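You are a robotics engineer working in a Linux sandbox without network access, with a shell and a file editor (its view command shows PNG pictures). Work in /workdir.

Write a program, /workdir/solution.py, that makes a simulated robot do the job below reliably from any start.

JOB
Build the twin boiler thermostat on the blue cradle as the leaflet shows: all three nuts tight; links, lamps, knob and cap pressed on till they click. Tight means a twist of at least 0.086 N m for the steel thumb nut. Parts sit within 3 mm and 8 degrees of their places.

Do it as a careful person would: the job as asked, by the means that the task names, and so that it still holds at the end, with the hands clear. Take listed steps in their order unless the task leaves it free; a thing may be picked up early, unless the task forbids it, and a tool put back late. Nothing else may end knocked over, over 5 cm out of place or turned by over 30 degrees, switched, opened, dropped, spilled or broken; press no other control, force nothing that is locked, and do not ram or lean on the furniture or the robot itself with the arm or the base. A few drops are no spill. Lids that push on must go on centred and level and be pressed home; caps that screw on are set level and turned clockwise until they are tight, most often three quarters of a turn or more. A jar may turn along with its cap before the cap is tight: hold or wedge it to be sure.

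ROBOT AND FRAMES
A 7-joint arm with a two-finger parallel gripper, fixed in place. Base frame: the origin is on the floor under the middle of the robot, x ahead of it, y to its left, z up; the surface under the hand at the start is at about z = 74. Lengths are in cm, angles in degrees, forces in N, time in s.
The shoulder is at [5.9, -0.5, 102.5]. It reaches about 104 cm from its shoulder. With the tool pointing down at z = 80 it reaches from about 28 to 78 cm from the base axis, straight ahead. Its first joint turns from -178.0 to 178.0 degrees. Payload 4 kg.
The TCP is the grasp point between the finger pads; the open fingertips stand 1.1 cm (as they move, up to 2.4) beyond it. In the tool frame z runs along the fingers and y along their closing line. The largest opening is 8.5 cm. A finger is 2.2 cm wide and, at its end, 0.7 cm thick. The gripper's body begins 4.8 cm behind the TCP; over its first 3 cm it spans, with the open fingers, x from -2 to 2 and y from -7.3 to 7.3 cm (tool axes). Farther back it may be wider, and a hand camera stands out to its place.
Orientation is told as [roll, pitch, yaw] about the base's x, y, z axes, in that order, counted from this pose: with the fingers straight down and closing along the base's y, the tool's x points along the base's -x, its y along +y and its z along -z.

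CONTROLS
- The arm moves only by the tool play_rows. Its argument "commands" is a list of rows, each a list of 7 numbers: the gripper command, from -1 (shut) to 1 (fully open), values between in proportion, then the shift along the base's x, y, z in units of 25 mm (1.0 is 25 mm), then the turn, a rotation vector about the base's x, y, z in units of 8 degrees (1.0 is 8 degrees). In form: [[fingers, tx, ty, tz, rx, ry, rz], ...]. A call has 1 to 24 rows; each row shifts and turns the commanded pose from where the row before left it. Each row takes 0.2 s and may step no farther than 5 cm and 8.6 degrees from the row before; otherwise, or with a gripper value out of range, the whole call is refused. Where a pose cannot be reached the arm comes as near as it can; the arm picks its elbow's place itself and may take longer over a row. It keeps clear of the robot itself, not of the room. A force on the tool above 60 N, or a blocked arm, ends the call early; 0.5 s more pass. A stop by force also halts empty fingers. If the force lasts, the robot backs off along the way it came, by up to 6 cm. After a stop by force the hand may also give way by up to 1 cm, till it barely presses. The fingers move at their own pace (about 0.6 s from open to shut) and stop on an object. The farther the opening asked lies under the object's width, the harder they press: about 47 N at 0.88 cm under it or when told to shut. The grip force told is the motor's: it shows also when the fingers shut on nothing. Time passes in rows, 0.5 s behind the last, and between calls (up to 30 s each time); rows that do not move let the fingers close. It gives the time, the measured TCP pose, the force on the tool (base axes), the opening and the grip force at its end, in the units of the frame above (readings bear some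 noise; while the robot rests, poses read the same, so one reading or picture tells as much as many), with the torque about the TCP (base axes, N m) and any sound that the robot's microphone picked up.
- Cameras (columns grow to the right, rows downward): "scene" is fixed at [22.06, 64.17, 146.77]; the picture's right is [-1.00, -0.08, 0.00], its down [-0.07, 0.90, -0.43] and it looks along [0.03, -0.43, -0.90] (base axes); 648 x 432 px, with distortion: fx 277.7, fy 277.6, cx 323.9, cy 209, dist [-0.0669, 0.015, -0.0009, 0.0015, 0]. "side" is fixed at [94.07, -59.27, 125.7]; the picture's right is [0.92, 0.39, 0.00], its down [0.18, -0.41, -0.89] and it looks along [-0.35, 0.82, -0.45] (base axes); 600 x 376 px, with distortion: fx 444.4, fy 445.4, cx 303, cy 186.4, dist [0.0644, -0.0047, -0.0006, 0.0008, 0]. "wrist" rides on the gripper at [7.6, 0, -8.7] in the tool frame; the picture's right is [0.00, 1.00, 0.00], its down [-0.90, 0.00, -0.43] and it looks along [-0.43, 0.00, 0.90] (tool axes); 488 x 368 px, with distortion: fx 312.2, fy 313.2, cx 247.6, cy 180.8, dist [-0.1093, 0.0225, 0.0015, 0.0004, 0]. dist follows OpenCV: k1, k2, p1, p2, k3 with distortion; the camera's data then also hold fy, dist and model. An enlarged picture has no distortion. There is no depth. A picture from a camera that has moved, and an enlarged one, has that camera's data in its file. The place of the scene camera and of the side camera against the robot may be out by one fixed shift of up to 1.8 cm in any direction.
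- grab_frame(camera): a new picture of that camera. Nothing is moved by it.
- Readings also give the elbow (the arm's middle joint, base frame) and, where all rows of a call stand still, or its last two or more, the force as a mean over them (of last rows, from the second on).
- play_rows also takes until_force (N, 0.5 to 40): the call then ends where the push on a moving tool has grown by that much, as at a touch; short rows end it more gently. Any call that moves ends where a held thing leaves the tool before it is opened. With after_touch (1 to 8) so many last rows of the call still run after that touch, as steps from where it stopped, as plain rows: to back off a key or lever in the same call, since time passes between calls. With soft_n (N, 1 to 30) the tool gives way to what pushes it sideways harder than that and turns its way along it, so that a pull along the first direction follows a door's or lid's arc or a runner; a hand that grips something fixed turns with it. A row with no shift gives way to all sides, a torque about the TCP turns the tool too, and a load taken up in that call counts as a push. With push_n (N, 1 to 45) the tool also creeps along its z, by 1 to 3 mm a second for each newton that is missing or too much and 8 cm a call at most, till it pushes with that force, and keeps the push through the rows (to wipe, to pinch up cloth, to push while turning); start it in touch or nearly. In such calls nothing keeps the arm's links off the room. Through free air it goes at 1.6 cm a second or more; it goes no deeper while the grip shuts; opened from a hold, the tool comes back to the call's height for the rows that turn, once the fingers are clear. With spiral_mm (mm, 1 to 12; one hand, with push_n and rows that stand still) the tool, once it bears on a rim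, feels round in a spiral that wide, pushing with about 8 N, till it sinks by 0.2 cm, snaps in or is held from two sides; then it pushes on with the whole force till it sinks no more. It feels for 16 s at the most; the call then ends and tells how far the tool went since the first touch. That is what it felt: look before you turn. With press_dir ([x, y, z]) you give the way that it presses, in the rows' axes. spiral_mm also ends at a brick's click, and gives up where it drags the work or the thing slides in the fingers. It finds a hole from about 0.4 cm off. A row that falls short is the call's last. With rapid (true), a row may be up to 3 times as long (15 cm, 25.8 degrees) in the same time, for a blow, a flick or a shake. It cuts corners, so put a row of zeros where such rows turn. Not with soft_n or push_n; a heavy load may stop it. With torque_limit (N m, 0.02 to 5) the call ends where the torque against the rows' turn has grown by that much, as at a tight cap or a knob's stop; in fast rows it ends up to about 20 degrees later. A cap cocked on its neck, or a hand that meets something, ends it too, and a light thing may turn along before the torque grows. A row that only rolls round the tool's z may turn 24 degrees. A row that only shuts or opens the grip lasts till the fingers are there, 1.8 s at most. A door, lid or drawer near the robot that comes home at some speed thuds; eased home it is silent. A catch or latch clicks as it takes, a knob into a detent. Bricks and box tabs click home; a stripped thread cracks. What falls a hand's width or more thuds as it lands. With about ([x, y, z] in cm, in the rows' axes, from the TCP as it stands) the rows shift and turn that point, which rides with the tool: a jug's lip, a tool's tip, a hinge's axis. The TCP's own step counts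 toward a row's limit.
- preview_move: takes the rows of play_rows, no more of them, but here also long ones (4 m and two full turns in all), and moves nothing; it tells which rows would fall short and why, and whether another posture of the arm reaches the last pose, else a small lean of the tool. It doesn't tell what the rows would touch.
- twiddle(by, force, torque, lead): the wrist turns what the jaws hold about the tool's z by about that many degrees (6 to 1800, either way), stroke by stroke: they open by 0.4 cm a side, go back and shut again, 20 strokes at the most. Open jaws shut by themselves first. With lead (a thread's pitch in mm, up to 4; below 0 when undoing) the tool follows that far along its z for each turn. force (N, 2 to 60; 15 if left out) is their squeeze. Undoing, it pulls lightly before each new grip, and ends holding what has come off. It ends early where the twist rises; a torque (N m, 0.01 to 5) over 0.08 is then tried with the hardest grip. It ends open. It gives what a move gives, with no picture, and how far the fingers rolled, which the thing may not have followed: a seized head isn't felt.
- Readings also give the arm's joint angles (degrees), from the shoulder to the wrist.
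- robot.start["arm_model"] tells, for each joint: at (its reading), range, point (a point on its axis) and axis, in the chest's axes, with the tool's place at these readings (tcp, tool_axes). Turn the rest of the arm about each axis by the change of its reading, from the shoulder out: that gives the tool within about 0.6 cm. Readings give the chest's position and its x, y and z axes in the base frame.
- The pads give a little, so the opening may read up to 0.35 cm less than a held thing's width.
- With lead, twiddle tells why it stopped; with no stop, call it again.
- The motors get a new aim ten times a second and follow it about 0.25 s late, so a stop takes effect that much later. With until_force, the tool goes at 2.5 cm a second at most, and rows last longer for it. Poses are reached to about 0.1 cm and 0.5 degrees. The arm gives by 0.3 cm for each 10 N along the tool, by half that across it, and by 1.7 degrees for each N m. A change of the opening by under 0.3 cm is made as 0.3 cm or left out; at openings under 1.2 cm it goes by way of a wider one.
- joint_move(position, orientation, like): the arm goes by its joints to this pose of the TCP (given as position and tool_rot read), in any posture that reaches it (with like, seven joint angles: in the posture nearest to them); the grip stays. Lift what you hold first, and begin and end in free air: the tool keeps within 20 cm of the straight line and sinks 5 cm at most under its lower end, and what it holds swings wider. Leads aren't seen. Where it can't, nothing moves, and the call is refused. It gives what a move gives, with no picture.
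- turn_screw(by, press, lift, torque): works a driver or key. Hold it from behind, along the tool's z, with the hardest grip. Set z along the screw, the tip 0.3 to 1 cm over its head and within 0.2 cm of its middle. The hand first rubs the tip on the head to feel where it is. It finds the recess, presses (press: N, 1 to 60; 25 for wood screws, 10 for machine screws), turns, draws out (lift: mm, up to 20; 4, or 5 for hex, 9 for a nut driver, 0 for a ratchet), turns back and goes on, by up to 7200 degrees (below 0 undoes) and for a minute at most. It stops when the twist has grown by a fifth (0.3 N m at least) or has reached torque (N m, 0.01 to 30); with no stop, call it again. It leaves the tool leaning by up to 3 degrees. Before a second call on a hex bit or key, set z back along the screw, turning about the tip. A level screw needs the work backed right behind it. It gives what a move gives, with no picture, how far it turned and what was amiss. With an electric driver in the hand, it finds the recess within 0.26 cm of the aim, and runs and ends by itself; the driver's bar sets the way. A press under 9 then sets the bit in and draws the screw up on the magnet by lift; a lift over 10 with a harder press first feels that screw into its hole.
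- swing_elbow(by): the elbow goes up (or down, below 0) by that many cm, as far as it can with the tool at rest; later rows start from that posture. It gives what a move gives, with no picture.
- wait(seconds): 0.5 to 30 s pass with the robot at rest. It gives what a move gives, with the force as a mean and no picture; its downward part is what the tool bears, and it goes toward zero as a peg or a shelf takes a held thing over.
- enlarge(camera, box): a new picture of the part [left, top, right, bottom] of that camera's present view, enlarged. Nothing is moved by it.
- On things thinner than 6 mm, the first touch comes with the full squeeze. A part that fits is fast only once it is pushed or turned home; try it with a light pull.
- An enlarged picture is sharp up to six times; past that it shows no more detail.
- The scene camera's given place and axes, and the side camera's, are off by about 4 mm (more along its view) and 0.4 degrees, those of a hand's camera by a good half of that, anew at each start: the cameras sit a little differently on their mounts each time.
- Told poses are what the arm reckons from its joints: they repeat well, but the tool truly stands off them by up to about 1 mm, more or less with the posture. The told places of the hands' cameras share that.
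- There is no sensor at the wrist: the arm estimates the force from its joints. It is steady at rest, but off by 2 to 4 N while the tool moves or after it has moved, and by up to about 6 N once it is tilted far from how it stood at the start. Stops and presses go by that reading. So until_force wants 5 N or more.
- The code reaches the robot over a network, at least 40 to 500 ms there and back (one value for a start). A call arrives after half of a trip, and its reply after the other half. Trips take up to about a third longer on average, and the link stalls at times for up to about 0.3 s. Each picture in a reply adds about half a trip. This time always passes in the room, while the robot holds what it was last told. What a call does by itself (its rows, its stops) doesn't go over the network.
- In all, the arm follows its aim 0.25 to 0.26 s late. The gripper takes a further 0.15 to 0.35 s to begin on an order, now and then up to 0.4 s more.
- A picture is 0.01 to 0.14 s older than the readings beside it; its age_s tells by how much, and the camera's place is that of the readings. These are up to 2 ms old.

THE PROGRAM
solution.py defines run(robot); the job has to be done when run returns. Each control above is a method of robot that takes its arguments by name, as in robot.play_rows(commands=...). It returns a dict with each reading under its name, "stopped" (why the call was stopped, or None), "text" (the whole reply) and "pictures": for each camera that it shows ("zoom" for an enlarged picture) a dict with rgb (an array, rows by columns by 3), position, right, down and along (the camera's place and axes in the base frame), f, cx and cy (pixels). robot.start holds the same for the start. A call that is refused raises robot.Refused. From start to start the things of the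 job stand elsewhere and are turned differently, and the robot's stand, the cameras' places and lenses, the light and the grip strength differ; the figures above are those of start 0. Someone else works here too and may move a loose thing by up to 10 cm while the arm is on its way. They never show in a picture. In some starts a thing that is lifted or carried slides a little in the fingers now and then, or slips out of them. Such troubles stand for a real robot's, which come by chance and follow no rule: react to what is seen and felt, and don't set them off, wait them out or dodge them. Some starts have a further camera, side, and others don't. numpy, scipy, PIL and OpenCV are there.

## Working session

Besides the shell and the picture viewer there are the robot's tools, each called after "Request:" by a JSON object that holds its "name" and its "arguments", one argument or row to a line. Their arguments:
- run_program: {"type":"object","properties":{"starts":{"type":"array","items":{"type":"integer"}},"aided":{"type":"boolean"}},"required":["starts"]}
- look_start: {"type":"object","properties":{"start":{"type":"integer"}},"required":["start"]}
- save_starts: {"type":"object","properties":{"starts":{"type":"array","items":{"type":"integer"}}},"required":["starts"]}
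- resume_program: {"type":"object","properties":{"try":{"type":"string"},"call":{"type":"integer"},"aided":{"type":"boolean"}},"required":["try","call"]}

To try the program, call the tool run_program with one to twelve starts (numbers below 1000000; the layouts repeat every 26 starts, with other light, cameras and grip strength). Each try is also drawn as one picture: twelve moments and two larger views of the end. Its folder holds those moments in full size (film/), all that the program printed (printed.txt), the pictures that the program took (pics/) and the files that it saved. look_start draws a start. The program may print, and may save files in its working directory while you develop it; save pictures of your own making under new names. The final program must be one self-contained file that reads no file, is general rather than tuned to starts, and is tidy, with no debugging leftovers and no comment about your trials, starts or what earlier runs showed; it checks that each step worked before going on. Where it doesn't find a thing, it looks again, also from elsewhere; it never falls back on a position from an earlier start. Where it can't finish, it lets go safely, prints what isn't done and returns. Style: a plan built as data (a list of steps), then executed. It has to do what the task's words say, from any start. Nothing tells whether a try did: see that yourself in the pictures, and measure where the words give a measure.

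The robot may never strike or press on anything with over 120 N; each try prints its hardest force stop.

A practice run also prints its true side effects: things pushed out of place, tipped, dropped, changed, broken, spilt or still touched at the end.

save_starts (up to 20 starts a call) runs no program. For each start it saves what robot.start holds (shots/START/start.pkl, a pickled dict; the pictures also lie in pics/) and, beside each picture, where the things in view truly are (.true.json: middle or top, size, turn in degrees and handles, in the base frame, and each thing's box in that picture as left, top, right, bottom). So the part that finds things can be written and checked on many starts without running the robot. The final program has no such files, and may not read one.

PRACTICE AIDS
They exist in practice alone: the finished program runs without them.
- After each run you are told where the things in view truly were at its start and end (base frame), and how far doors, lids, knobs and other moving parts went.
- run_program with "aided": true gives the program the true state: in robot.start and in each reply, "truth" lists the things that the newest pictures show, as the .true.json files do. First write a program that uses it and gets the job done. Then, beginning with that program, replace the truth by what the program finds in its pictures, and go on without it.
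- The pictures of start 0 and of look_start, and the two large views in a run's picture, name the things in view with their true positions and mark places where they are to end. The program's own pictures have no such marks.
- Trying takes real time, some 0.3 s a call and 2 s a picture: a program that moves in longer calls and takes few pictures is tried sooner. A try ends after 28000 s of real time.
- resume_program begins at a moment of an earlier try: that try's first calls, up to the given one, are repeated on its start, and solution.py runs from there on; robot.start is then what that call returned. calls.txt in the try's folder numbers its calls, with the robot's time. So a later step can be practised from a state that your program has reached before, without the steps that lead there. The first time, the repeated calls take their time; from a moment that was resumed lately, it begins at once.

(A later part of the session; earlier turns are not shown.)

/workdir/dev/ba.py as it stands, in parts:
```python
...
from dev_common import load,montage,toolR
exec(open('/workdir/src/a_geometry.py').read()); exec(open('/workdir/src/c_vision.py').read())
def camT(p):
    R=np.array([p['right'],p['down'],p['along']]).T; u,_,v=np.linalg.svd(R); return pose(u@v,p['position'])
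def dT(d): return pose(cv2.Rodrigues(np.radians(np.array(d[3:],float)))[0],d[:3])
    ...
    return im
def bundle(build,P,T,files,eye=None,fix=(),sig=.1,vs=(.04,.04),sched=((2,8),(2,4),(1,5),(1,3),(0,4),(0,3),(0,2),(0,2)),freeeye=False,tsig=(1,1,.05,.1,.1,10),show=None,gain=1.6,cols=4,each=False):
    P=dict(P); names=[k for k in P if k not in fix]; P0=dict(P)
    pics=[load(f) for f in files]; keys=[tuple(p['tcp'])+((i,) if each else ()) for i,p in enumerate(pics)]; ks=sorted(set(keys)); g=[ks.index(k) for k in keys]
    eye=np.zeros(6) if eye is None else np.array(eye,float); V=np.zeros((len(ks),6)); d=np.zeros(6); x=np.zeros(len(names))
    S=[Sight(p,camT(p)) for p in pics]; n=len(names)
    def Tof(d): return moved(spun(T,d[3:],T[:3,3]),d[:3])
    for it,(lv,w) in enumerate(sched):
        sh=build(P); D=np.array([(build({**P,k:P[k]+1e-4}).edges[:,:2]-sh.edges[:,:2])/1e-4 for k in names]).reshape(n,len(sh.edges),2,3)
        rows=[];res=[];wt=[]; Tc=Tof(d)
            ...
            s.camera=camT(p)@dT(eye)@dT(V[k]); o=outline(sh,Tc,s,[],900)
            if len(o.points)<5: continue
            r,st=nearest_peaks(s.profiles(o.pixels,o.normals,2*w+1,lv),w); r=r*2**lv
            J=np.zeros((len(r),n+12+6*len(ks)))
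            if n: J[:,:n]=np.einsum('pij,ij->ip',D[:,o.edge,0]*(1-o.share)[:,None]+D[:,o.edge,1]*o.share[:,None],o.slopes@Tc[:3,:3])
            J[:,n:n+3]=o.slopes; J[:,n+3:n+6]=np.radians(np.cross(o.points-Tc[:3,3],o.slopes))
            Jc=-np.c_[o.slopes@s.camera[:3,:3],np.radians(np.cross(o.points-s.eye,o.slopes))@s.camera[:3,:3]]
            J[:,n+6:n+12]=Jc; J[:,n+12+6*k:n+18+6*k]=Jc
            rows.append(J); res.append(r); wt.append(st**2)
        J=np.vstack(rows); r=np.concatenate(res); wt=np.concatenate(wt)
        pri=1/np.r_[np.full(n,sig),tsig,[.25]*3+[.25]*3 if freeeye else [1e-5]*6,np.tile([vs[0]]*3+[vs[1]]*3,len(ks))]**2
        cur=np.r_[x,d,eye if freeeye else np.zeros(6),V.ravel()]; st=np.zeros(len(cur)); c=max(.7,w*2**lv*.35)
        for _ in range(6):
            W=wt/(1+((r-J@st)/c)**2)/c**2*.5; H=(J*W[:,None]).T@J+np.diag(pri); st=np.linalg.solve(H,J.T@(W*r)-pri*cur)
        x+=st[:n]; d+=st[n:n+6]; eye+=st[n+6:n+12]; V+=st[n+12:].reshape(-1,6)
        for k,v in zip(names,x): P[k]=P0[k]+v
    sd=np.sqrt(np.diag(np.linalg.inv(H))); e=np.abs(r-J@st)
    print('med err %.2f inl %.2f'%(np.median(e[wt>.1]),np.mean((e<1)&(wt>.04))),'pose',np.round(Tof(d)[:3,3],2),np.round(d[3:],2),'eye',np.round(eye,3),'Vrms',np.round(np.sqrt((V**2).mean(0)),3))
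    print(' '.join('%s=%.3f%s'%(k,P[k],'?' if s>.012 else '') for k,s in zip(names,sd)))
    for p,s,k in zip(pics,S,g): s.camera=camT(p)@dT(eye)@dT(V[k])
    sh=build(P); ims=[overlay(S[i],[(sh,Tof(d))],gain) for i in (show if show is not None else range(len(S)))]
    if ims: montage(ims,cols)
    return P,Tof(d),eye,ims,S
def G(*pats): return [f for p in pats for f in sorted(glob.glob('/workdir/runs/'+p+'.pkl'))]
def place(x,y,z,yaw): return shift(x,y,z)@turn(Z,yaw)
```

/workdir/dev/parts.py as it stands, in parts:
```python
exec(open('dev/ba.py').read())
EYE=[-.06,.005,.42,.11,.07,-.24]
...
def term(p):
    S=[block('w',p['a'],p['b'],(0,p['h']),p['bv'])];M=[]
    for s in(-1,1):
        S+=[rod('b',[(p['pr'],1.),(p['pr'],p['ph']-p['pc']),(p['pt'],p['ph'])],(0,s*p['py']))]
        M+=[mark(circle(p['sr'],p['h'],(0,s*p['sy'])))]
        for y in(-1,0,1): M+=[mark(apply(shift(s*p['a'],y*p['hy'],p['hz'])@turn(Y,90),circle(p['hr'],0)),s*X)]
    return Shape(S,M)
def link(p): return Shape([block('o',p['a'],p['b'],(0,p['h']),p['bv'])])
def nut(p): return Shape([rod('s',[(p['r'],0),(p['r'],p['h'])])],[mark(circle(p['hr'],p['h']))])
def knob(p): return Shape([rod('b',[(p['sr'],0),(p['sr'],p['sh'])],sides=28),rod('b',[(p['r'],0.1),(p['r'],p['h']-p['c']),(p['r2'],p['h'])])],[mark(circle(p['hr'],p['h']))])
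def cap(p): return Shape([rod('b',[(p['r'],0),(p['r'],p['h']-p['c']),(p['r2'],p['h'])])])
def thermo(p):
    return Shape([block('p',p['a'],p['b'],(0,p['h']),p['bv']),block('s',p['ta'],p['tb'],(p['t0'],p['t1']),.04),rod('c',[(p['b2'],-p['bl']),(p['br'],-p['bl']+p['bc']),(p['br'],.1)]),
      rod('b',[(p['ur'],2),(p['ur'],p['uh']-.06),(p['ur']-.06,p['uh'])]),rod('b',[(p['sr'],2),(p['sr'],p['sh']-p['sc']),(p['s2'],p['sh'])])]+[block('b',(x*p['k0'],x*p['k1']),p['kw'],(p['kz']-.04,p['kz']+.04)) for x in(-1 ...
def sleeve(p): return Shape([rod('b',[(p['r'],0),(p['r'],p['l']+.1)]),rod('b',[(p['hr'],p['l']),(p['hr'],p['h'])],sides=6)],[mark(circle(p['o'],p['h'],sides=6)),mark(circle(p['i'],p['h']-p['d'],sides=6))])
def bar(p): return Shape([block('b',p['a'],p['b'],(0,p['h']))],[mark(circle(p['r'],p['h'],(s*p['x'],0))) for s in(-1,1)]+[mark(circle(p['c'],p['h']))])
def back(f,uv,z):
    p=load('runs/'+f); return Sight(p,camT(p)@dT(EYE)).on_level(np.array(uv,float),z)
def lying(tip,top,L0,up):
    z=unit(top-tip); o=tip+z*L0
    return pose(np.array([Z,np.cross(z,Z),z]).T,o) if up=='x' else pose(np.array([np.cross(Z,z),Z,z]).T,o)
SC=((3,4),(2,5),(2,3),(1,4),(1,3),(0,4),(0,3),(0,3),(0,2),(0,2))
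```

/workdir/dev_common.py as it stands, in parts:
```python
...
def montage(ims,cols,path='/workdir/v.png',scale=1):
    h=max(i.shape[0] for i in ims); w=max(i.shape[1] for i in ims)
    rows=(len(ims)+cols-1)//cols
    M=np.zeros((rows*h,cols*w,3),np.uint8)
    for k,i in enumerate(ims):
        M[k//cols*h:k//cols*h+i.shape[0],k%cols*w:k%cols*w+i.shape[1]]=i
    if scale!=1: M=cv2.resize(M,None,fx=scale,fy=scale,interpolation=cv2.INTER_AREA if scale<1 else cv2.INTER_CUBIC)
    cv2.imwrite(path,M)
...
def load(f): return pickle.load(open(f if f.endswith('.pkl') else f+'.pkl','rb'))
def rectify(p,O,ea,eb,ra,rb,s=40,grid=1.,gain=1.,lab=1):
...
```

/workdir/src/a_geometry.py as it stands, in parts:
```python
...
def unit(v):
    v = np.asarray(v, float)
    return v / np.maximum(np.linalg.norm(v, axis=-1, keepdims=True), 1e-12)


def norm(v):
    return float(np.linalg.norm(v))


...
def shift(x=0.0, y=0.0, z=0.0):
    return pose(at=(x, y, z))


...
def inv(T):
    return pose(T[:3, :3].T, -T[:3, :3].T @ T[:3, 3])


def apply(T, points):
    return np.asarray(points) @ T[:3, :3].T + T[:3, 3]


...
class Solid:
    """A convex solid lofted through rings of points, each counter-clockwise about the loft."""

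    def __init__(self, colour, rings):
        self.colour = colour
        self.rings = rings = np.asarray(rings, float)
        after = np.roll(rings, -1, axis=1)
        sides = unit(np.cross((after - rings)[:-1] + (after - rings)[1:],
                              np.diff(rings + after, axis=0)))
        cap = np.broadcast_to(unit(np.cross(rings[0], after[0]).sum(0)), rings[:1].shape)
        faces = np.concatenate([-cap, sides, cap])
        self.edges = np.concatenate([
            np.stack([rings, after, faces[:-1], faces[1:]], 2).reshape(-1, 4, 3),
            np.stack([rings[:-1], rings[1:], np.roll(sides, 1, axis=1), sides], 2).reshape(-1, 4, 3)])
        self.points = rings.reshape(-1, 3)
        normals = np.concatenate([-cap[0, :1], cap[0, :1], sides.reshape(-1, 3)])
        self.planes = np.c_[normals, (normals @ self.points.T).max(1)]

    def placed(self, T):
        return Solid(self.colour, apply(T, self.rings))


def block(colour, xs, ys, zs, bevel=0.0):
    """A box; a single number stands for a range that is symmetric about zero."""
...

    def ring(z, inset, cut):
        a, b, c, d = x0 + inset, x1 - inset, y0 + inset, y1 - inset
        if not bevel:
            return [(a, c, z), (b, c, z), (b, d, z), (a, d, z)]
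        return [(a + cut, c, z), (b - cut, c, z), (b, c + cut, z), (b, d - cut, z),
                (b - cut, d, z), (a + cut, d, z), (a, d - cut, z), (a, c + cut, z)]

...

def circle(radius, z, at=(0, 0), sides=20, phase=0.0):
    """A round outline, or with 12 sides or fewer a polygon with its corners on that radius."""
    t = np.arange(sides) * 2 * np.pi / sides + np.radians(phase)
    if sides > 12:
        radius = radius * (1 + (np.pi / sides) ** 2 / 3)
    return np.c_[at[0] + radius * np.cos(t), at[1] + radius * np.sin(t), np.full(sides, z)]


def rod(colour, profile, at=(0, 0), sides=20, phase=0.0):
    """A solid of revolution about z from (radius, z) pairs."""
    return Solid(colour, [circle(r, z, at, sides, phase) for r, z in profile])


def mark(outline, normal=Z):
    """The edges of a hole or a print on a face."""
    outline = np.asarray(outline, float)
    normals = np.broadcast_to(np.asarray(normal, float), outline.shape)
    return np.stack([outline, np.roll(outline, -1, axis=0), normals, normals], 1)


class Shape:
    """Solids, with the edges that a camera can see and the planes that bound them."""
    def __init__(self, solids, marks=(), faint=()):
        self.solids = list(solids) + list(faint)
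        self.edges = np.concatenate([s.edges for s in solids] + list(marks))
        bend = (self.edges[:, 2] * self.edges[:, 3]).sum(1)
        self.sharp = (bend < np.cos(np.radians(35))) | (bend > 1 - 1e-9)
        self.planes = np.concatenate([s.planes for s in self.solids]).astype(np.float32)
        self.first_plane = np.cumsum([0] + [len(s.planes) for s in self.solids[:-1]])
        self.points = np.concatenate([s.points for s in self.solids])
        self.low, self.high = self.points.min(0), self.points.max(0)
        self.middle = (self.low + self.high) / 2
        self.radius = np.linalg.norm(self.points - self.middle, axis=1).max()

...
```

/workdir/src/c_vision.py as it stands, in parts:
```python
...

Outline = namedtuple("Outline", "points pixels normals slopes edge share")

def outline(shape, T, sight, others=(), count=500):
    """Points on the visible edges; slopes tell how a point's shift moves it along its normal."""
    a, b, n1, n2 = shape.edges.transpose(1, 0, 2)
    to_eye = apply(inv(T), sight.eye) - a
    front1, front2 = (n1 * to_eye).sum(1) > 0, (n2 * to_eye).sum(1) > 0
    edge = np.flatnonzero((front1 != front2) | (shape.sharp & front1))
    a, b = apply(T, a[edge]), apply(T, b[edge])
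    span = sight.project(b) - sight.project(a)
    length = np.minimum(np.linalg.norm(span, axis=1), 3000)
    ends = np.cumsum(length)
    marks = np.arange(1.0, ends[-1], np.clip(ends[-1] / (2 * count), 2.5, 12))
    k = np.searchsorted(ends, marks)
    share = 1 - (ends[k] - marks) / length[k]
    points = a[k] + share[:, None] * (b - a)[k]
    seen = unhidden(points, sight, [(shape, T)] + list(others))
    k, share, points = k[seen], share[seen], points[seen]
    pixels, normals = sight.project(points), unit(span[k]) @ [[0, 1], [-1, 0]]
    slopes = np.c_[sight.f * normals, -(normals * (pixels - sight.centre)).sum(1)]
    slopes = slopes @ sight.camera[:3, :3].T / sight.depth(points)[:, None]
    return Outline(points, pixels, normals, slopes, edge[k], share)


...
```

View /workdir/v.png

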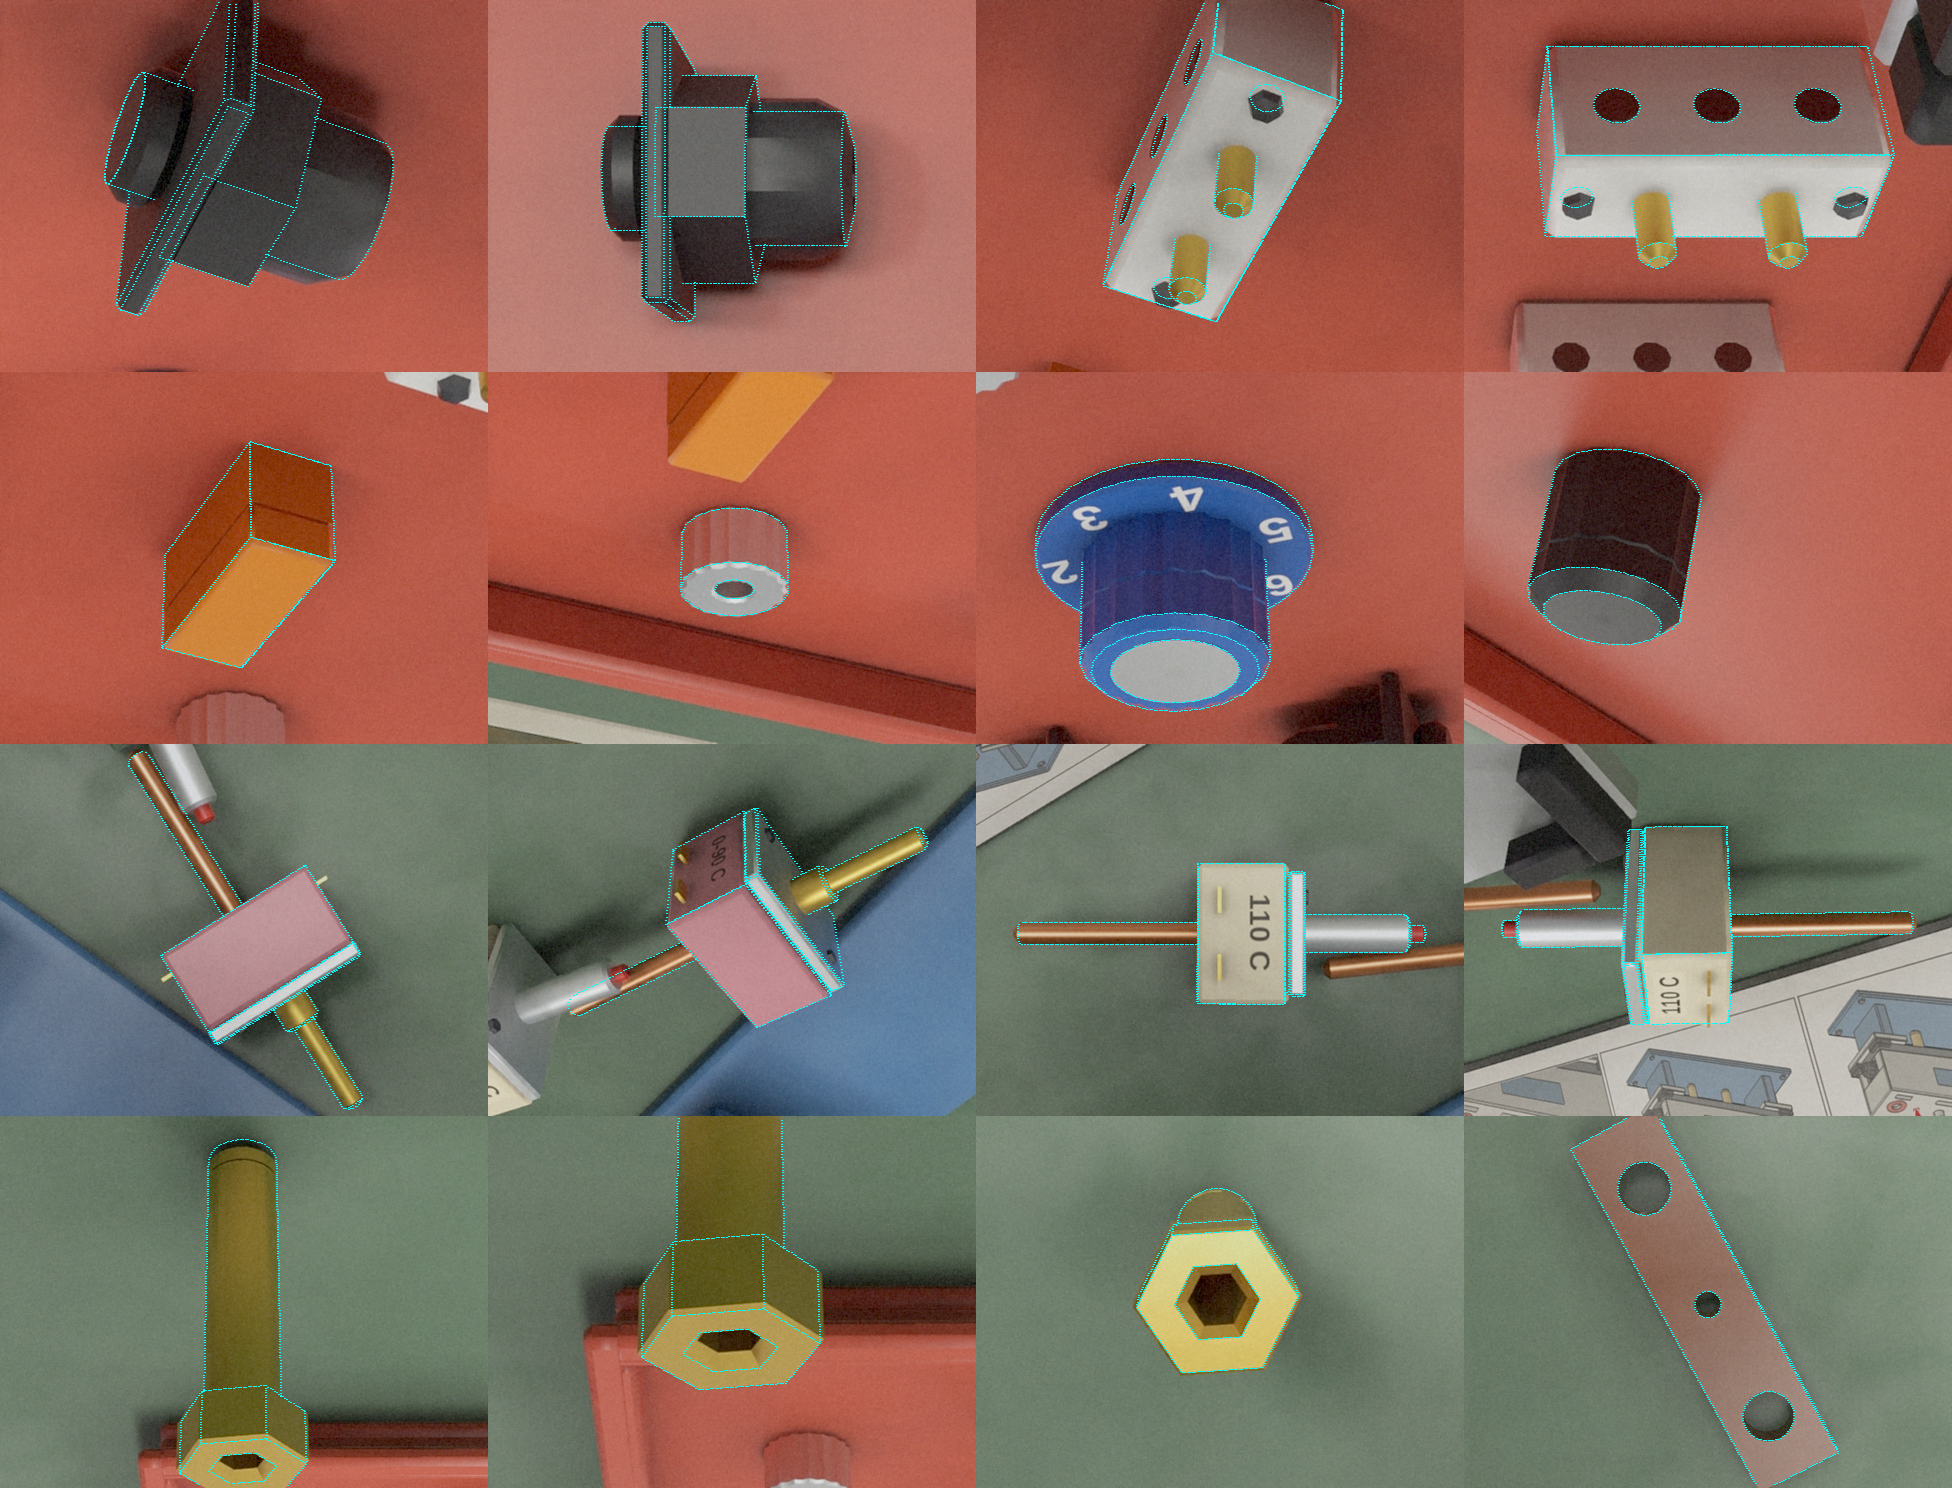

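```bash
cd /workdir; python3 - <<'EOF'
s=open('src/a_geometry.py').read()
s=s.replace('''    def __init__(self, colour, rings):
        self.colour = colour
''','''    def __init__(self, colour, rings, core=None):
        self.colour, self.core = colour, core
''')
s=s.replace('''    """A convex solid lofted through rings of points, each counter-clockwise about the loft."""
''','''    """A convex solid lofted through rings of points, each counter-clockwise about the loft.

    A bevelled solid has a core, whose edges run along the middle of the bevels.
    """
''')
s=s.replace("return Solid(self.colour, apply(T, self.rings))","return Solid(self.colour, apply(T, self.rings), self.core and self.core.placed(T))")
a=s.index("    def ring(z, inset, cut):"); b=s.index("def circle(")
s=s[:a]+'''    def ring(z, inset, cut=0.0):
        a, b, c, d = x0 + inset, x1 - inset, y0 + inset, y1 - inset
        if not cut:
            return [(a, c, z), (b, c, z), (b, d, z), (a, d, z)]
        return [(a + cut, c, z), (b - cut, c, z), (b, c + cut, z), (b, d - cut, z),
                (b - cut, d, z), (a + cut, d, z), (a, d - cut, z), (a, c + cut, z)]

    core = Solid(colour, [ring(z0 + bevel / 2, bevel / 2), ring(z1 - bevel / 2, bevel / 2)])
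    if not bevel:
        return core
    return Solid(colour, [ring(z0, bevel, 0.002), ring(z0 + bevel, 0, bevel),
                          ring(z1 - bevel, 0, bevel), ring(z1, bevel, 0.002)], core)


'''+s[b:]
a=s.index("        self.edges = np.concatenate([s.edges for s in solids]"); b=s.index("        self.planes = np.concatenate([s.planes for s in self.solids])")
s=s[:a]+'''        groups = [(s.edges, 1.0, 0.0 if s.core else 1.0) for s in solids]
        groups += [(s.core.edges, 0.0, 0.3) for s in solids if s.core] + [(m, 0.0, 1.0) for m in marks]
        self.edges = np.concatenate([g[0] for g in groups])
        self.rim_weight, self.face_weight = (
            np.concatenate([np.full(len(g[0]), g[k]) for g in groups]) for k in (1, 2))
        bend = (self.edges[:, 2] * self.edges[:, 3]).sum(1)
        self.face_weight[(bend > np.cos(np.radians(52))) & (self.rim_weight > 0)] = 0
'''+s[b:]
open('src/a_geometry.py','w').write(s)
s=open('src/c_vision.py').read()
s=s.replace("    edge = np.flatnonzero((front1 != front2) | (shape.sharp & front1))\n","    weight = np.where(front1 != front2, shape.rim_weight, shape.face_weight * front1)\n    edge = np.flatnonzero(weight)\n")
s=s.replace('slopes edge share")','slopes weight edge share")').replace("slopes, edge[k], share)","slopes, weight[edge[k]], edge[k], share)")
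open('src/c_vision.py','w').write(s)
s=open('dev/ba.py').read()
s=s.replace("wt.append(st**2)","wt.append(st**2*o.weight)")
open('dev/ba.py','w').write(s)
s=open('dev/parts.py').read()
s=s.replace("def nut(p): return Shape([rod('s',[(p['r'],0),(p['r'],p['h'])])],[mark(circle(p['hr'],p['h']))])","def nut(p): return Shape([rod('s',[(p['r']-p['c'],0),(p['r'],p['c']),(p['r'],p['h']-p['c']),(p['r']-p['c'],p['h'])])],[mark(circle(p['hr'],p['h']-p['d'])),mark(circle(p['r2'],p['h']-.02))])")
s=s.replace("(p['r2'],p['h'])])])\ndef thermo","(p['r2'],p['h'])])],[mark(circle(p['r2'],p['h']))])\ndef thermo")
s=s.replace("M+=[mark(circle(p['sr'],p['h'],(0,s*p['sy'])))]","M+=[mark(circle(p['sr'],p['h']+p['sz'],(0,s*p['sy'])))]")
s=s.replace("[rod('b',[(p['r'],0),(p['r'],p['l']+.1)]),rod('b',[(p['hr'],p['l']),(p['hr'],p['h'])],sides=6)]","[rod('b',[(p['r']-p['c'],0),(p['r'],p['c']),(p['r'],p['l']+.1)]),rod('b',[(p['hr'],p['l']),(p['hr'],p['h']-.04),(p['hr']-.045,p['h'])],sides=6)]")
s+='''
def go(n,b,P,T,F,show,sc=SC[3:],pre=SC[:4],sig=.05,vs=(.025,.02),**k):
    r=bundle(b,P,T,F,eye=EYE,sched=pre,fix=P,show=[],vs=(.03,.03),tsig=k.get('tsig',(1,1,.05,.1,.1,10)),quiet=True); print(n,end=' ')
    r=bundle(b,P,r[1],F,eye=EYE,sched=sc,show=show,vs=vs,sig=sig,**k); out.extend(r[3]); return r
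out=[]; c='006_start2/'
'''
open('dev/parts.py','w').write(s)
s=open('dev/ba.py').read()
s=s.replace("each=False):","each=False,quiet=False):").replace("    print('med err","    if not quiet: print('med err").replace("    print(' '.join","    if not quiet: print('   ',' '.join").replace(",'eye',np.round(eye,3),'Vrms',np.round(np.sqrt((V**2).mean(0)),3))",",np.round(eye,3) if freeeye else '')")
open('dev/ba.py','w').write(s)
EOF
cat > t.py <<'EOF'
exec(open('dev/parts.py').read())
go('gland',gland,dict(h=2,f=.15,w=1.5,b2=.58,bl=.65,br=.7,bc=.12,hr=1.155,hl=.95,dr=.9,d1=1.8,d2=.55,dl=2.05),place(58.66,13.43,74.4,-45),G(c+'gland*'),[1])
go('term',term,dict(a=.7,b=1.8,h=1.7,bv=.08,pr=.2,ph=2.6,pc=.1,pt=.1,py=.7,sr=.17,sy=1.5,sz=.05,hy=1.1,hz=.95,hr=.25),place(51.56,20.49,74.4,-45),G(c+'term*'),[2])
go('link',link,dict(a=.55,b=1.3,h=1.5,bv=.05),place(50.52,12.35,74.4,-45),G(c+'link*'),[])
go('nut',nut,dict(r=.785,h=.97,hr=.28,d=.06,c=.04,r2=.76),place(48.62,7.6,74.4,-45),G(c+'nut*'),[1],fix=['c'])
go('knob',knob,dict(sr=1.8,sh=.25,r=1.19,h=1.93,c=.14,r2=1.05,hr=.8),place(55.99,7.9,74.4,-45),G(c+'knob*'),[])
go('cap',cap,dict(r=.89,h=1.9,c=.2,r2=.68),place(59.39,1.42,74.4,-45),G(c+'cap*'),[])
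T=lying(back(c+'ctl_-100_0',(135,6),75.7),back(c+'ctl_-100_0',(353,358),75.7),4.85,'x')
go('ctl',thermo,dict(a=1.7,b=2.1,h=2.2,bv=.12,ta=1.5,tb=2.15,t0=2.2,t1=2.6,b2=.15,bl=4.9,br=.3,bc=.15,ur=.5,uh=3.5,sr=.3,sh=6.07,sc=.1,s2=.2,k0=.5,k1=.51,kw=.1,kz=.55),T,G(c+'ctl*'),[0],tsig=(1,1,.1,2,2,10),fix=['k0','k1','kw','kz'])
T=lying(back(c+'lim_-164_0',(38,562-372),76.1),back(c+'lim_-164_0',(450,562-372),76.1),4.85,'y')
go('lim',thermo,dict(a=1.7,b=2.1,h=2.2,bv=.12,ta=1.5,tb=2.15,t0=2.2,t1=2.6,b2=.15,bl=4.9,br=.3,bc=.15,ur=.5,uh=5.5,sr=.22,sh=5.95,sc=.05,s2=.17,k0=.5,k1=.51,kw=.1,kz=.55),T,G(c+'lim*'),[],tsig=(1,1,.1,2,2,10),fix=['k0','k1','kw','kz'])
go('sleeve',sleeve,dict(r=.6,l=5.2,hr=.98,h=6.1,o=.5,i=.38,d=.15,c=.08),place(33.52,20.67,74,-66),G(c+'slv*','007_start2/slv*'),[])
d='007_start2/';e='005_start2/'
A=np.array
def ax(d): return A([np.cos(np.radians(d)),np.sin(np.radians(d)),0])
from dev_common import rectify
def rect(f,*a,**k):
    p=dict(load('runs/'+f)); C=camT(p)@dT(EYE); p['position']=C[:3,3]; p['right'],p['down'],p['along']=C[:3,:3].T; return rectify(p,*a,**k)
out.append(rect(d+'hood_-135_0',[65.5,21,79.6],ax(-45),ax(45),(-11,11),(-4,4),22,1,1.2))
out.append(rect(d+'hood_-45_50',np.array([65.5,21,74])-10.2*ax(-45),ax(45),Z,(-5,5),(-1,6.5),48,.5,1.5))
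out.append(rect(e+'rack_-135_0',[24,62,82],ax(-45),ax(45),(-18,18),(-10,10),13.5,1,1.2,lab=2))
out+=[cv2.imread(f) for f in glob.glob('runs/'+d+'lamp*.png')]+[cv2.imread('runs/'+d+f+'.png') for f in ('wide1','wide2','hood_25_40')]
montage(out,4)
EOF
python3 t.py
```

```text
gland med err 0.47 inl 0.58 pose [58.67 13.42 74.37] [-0.03  0.06 -0.11] 
    h=1.995 f=0.147 w=1.489 b2=0.558 bl=0.656 br=0.693 bc=0.154 hr=1.158 hl=0.955 dr=0.885 d1=1.901 d2=0.392? dl=2.050
term med err 0.21 inl 0.79 pose [51.56 20.48 74.48] [-0.08 -0.01 -0.05] 
    a=0.708 b=1.806 h=1.612 bv=0.001 pr=0.199 ph=2.529? pc=0.116? pt=0.085? py=0.700 sr=0.186 sy=1.497 sz=0.107 hy=1.100 hz=0.901 hr=0.252
link med err 0.30 inl 0.86 pose [50.52 12.35 74.4 ] [-0.06  0.06  0.07] 
    a=0.553 b=1.300 h=1.445 bv=-0.003
nut med err 0.83 inl 0.56 pose [48.63  7.61 74.43] [-0.17 -0.02 -1.91] 
    r=0.792 h=0.944 hr=0.280? d=0.060? r2=0.779
knob med err 0.31 inl 0.85 pose [55.99  7.9  74.4 ] [0.02 0.03 0.2 ] 
    sr=1.799 sh=0.247 r=1.189 h=1.933 c=0.162 r2=1.004 hr=0.805
cap med err 0.57 inl 0.65 pose [59.4   1.42 74.42] [0.02 0.09 3.13] 
    r=0.887 h=1.868 c=0.229 r2=0.678
ctl med err 0.49 inl 0.65 pose [46.15 40.71 75.69] [-0.34 -0.24 -0.1 ] 
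    a=1.685 b=2.102 h=2.265 bv=0.106 ta=1.497 tb=2.148 t0=2.253 t1=2.593 b2=0.129? bl=4.937? br=0.296 bc=0.092? ur=0.496 uh=3.477 sr=0.300 sh=6.033 sc=0.107? s2=0.249?
lim med err 0.29 inl 0.79 pose [44.24 48.75 76.04] [-0.18 -0.05 -0.03] 
    a=1.706 b=2.100 h=2.212 bv=0.116 ta=1.498 tb=2.092 t0=2.187 t1=2.615 b2=0.159? bl=4.989? br=0.295 bc=0.157? ur=0.500 uh=5.457 sr=0.224 sh=5.919? sc=0.077? s2=0.164?
sleeve med err 0.28 inl 0.77 pose [33.52 20.66 74.02] [-0.01  0.   -0.16] 
    r=0.589 l=5.208? hr=0.993 h=6.079? o=0.507 i=0.380? d=0.150? c=0.056?
```

View /workdir/v.png

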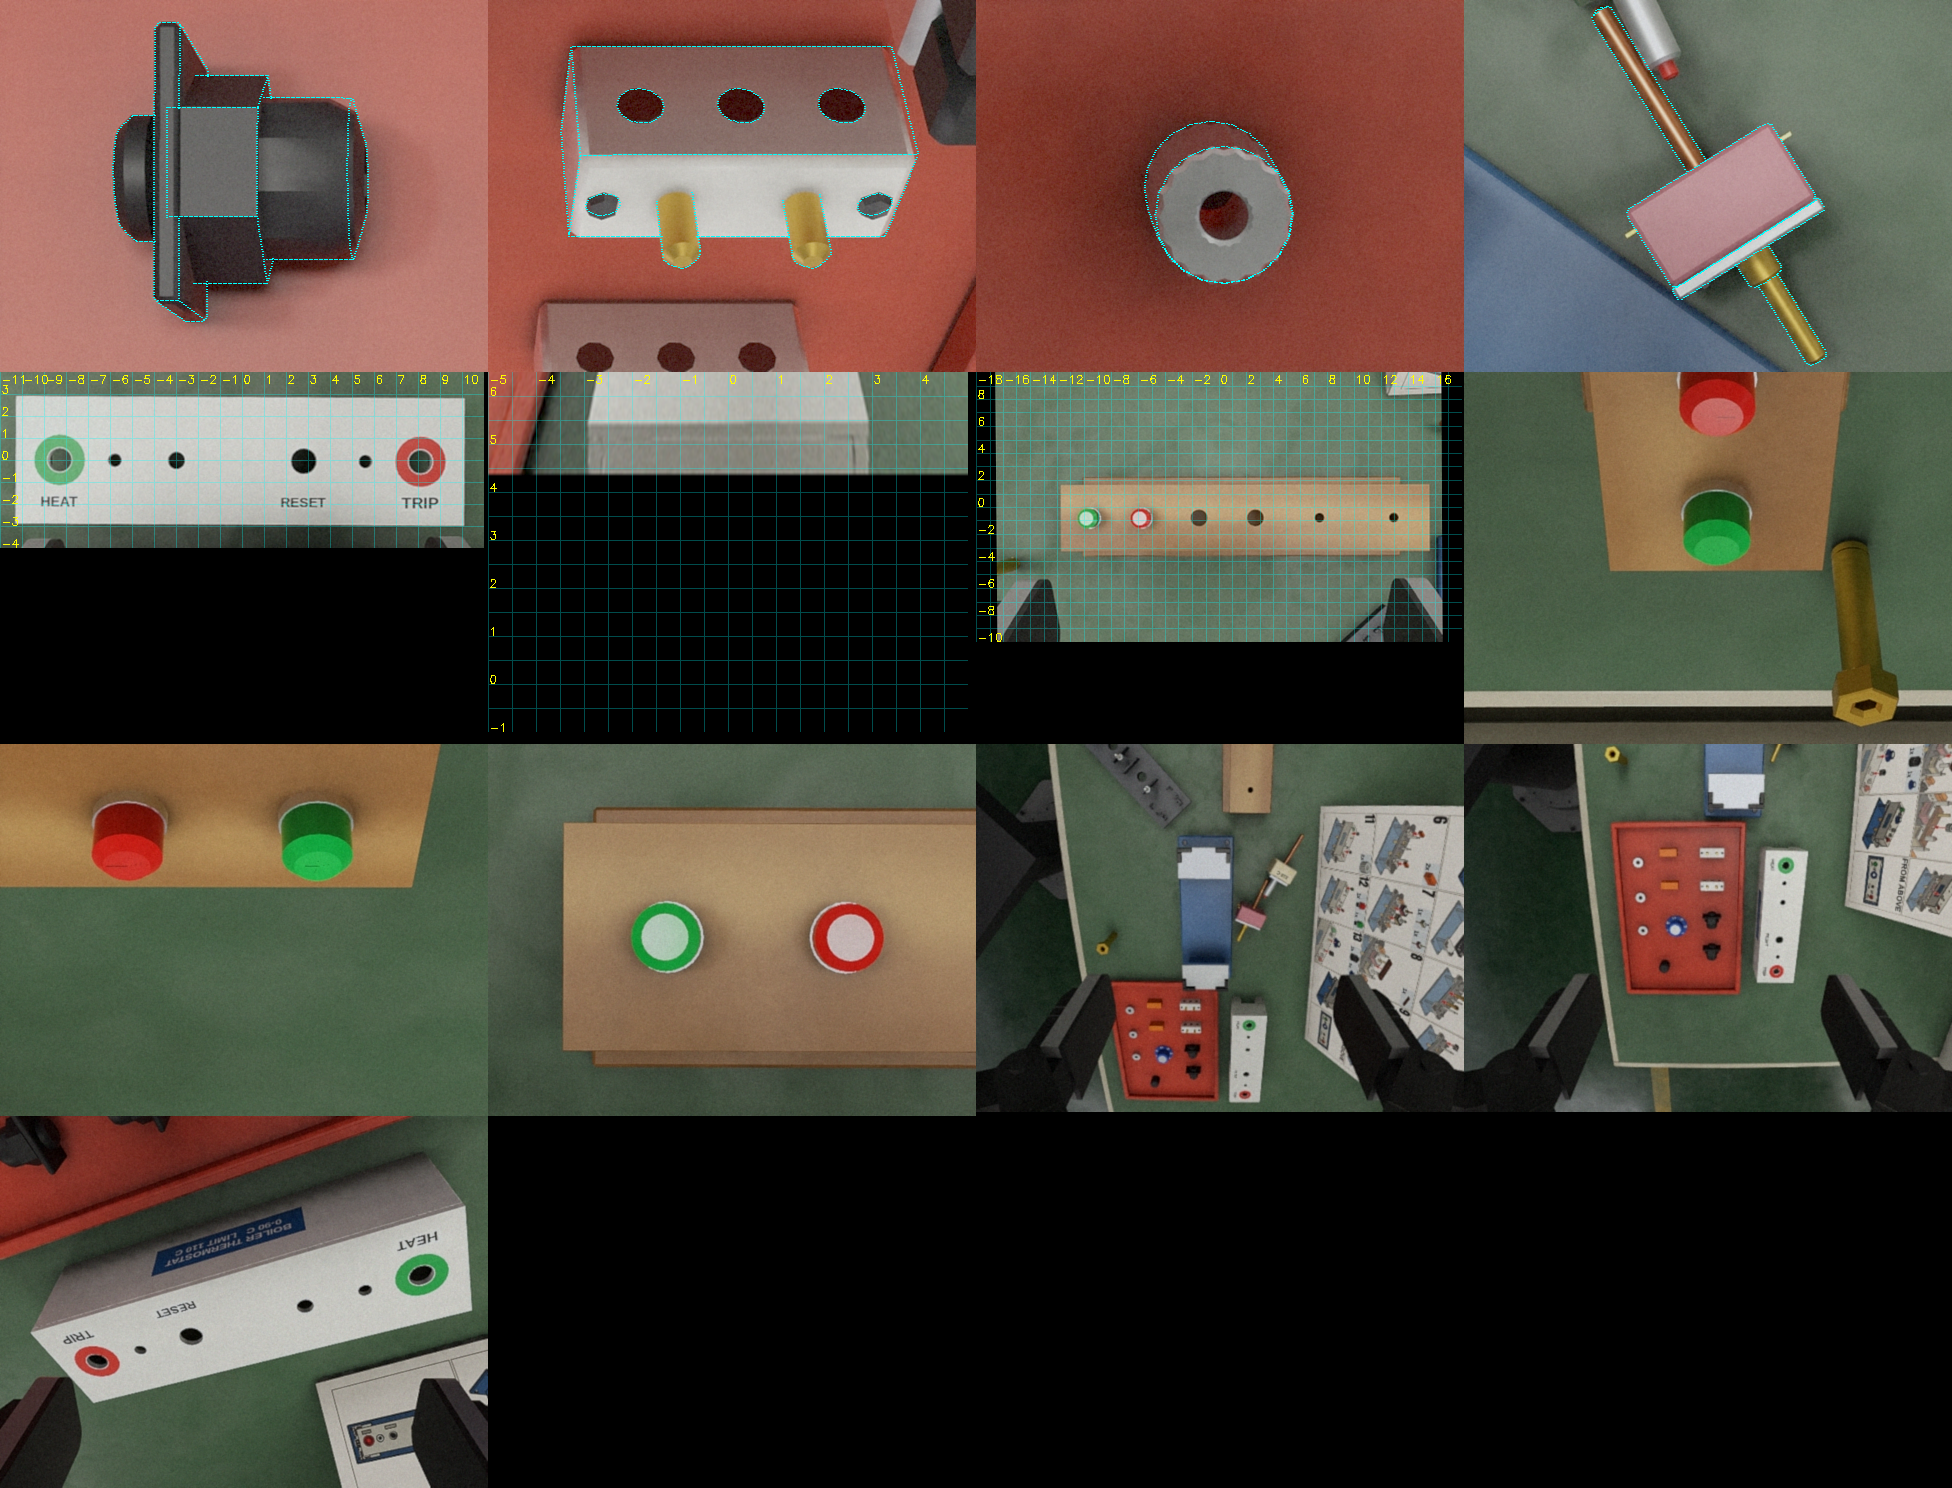

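```bash
cd /workdir
cat > t.py <<'EOF'
exec(open('dev/parts.py').read())
d='007_start2/';e='005_start2/'
def hood(p):
    h=p['h'];M=[]
    for s in(-1,1): M+=[mark(circle(p['r1'],h,(s*p['x1'],0),28)),mark(circle(p['r2'],h,(s*p['x1'],0))),mark(circle(p['r3'],h,(s*p['x3'],0)))]
    M+=[mark(circle(p['r4'],h,(-p['x4'],0))),mark(circle(p['r5'],h,(p['x4'],0)))]
    M+=[mark([(-p['la'],-p['b'],p['l0']),(p['la'],-p['b'],p['l0']),(p['la'],-p['b'],p['l1']),(-p['la'],-p['b'],p['l1'])],-Y)]
    for s in(-1,1): M+=[mark([(s*p['a'],-p['na'],0),(s*p['a'],p['na'],0),(s*p['a'],p['na'],p['nh']),(s*p['a'],-p['na'],p['nh'])],s*X)]
    return Shape([block('w',p['a'],p['b'],(0,h))],M)
go('hood',hood,dict(a=10.2,b=2.9,h=5.6,r1=1.15,x1=8.2,r2=.5,r3=.29,x3=5.7,r4=.38,x4=2.9,r5=.57,la=3.7,l0=1.9,l1=4.,na=1.3,nh=2.5),place(65.4,21,74,-45),G(d+'hood*',e+'hood*'),[3],sc=SC,sig=.15)
def cradle(p):
    S=[block('b',p['a'],p['b'],(0,p['t']))]
    for s in(-1,1):
        S+=[block('b',(s*p['p0'],s*p['p1']),p['pb'],(.5,p['z0']+.1)),block('w',(s*p['a0'],s*p['a1']),p['ab'],(p['z0'],p['z1']))]
        for q in(-1,1): S+=[block('k',(s*p['s0'],s*p['s1']),(q*p['sy'],q*p['y1']),(p['z1'],p['z2'])),block('k',(s*p['sx'],s*p['s0']),(q*p['y0'],q*p['y1']),(p['z1'],p['z2']))]
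    return Shape(S)
o=np.array([42,36,74])+.65*unit([1,-1,0])-1.15*unit([1,1,0])
r=go('cradle',cradle,dict(a=12.5,b=4.3,t=.8,p0=7.8,p1=9.4,pb=2.8,z0=6.2,z1=6.8,a0=6.6,a1=10.8,ab=3.5,s0=10.25,s1=10.85,sy=1.6,y0=2.95,y1=3.5,z2=7.5,sx=8.8),place(*o,-45),G(e+'cradle*',d+'wide1'),[1,3],sc=((2,8),(2,6),(2,4))+SC[2:],sig=.4,tsig=(1,1,.02,.1,.1,10))
def rack(p):
    h=p['h']
    S=[block('w',p['a'],p['b'],(p['h0'],h)),block('w',p['ba'],p['bb'],(0,p['bt']))]+[block('w',(s*p['w0'],s*p['w1']),p['wb'],(.1,p['h0']+.1)) for s in(-1,1)]
    return Shape(S,[mark(circle(p['r1'],h,(p[k],0))) for k in('x1','x2')]+[mark(circle(p['r2'],h,(p[k],0))) for k in('x3','x4')])
o=np.array([24,62,74])+1.7*unit([1,-1,0])-.75*unit([1,1,0])
r=go('rack',rack,dict(a=13.3,b=2.4,h=8,h0=7.2,ba=13.8,bb=3.4,bt=.6,w0=12.3,w1=13.3,wb=2.4,r1=.62,x1=-3.35,x2=.7,r2=.35,x3=5.35,x4=10.7),place(*o,-45),G(e+'rack*',d+'lamp*'),[1,2],sc=((2,8),(2,6),(2,4))+SC[2:],sig=.4,tsig=(1,1,.02,.1,.1,10))
P,T=r[:2]
def lamp(p): return Shape([rod('s',[(p['br'],0),(p['br'],p['bh'])]),rod('g',[(p['r'],0.1),(p['r'],p['h1']),(p['r2'],p['h'])])],[mark(circle(p['r2'],p['h']))])
for x in(-11.3,-7.5):
    q=go('lamp',lamp,dict(br=.8,bh=.25,r=.72,h1=1.2,r2=.47,h=1.5),T@shift(x,0,P['h']),G(d+'lamp*',e+'rack*'),[2] if x<-10 else [],sc=SC[1:],sig=.15,tsig=(1,1,.02,.1,.1,10)); print(np.round(inv(T)@q[1],2)[:3,3])
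def tray(p):
    return Shape([block('r',p['a'],(s*p['b0'],s*p['b']),(0,p['h'])) for s in(-1,1)]+[block('r',(s*p['a0'],s*p['a']),p['b'],(0,p['h'])) for s in(-1,1)]+[block('r',p['a']-.1,p['b']-.1,(0,.4))])
cs=np.array([back(d+'wide2',(u-1464,v-744),75.4) for u,v in((1611,823),(1746,822),(1740,993),(1626,993))]); print(np.round(cs,1))
go('tray',tray,dict(a=norm(cs[1]-cs[2])/2,b=norm(cs[0]-cs[1])/2,a0=norm(cs[1]-cs[2])/2-.6,b0=norm(cs[0]-cs[1])/2-.6,h=1.4),place(*cs.mean(0)[:2],74,-45),G(d+'wide[12]',c+'[AB]_*'),[1,3],sc=SC[1:],sig=.3,tsig=(1,1,.02,.1,.1,10))
montage(out,4)
EOF
python3 t.py
```

```text
hood med err 0.15 inl 0.97 pose [65.4  21.03 73.93] [ 0.05 -0.05 -0.  ] 
    a=10.218 b=2.908 h=5.607 r1=1.139 x1=8.215 r2=0.510 r3=0.291 x3=5.707 r4=0.380 x4=2.899 r5=0.568 la=3.898 l0=1.705 l1=3.865 na=1.300? nh=2.500?
cradle med err 0.44 inl 0.67 pose [41.62 34.64 73.8 ] [0.02 0.03 0.02] 
    a=12.036? b=4.072 t=0.606? p0=6.654 p1=10.840 pb=3.559 z0=6.225? z1=6.333? a0=6.664 a1=10.829 ab=3.552 s0=10.282 s1=10.299 sy=1.559? y0=2.973 y1=2.982 z2=6.435? sx=8.879?
rack med err 0.23 inl 0.66 pose [24.88 60.02 74.04] [0.04 0.18 0.06] 
    a=14.375 b=2.884 h=6.143? h0=6.111? ba=14.423? bb=3.552 bt=0.022? w0=14.360 w1=14.360 wb=2.697 r1=0.629 x1=-3.608? x2=0.788? r2=0.341? x3=5.118? x4=10.880?
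lamp med err 0.27 inl 0.95 pose [16.33 68.48 80.25] [-0.05 -0.01  0.88] 
    br=0.630 bh=0.250? r=0.735 h1=0.954 r2=0.504 h=1.202
[-12.03  -0.04   6.2 ]
lamp med err 0.31 inl 0.87 pose [19.17 65.61 80.18] [-0.04 -0.    1.2 ] 
    br=0.810 bh=0.364? r=0.734 h1=1.140? r2=0.507 h=1.378?
[-8.   -0.08  6.13]
[[38.5 13.  75.4]
 [52.  26.9 75.4]
 [72.2  7.  75.4]
 [58.2 -7.1 75.4]]
tray med err 0.40 inl 0.69 pose [54.86 10.2  74.01] [-0.    0.02 -0.05] 
    a=14.024 b=9.949 a0=14.021 b0=9.103 h=1.219
```

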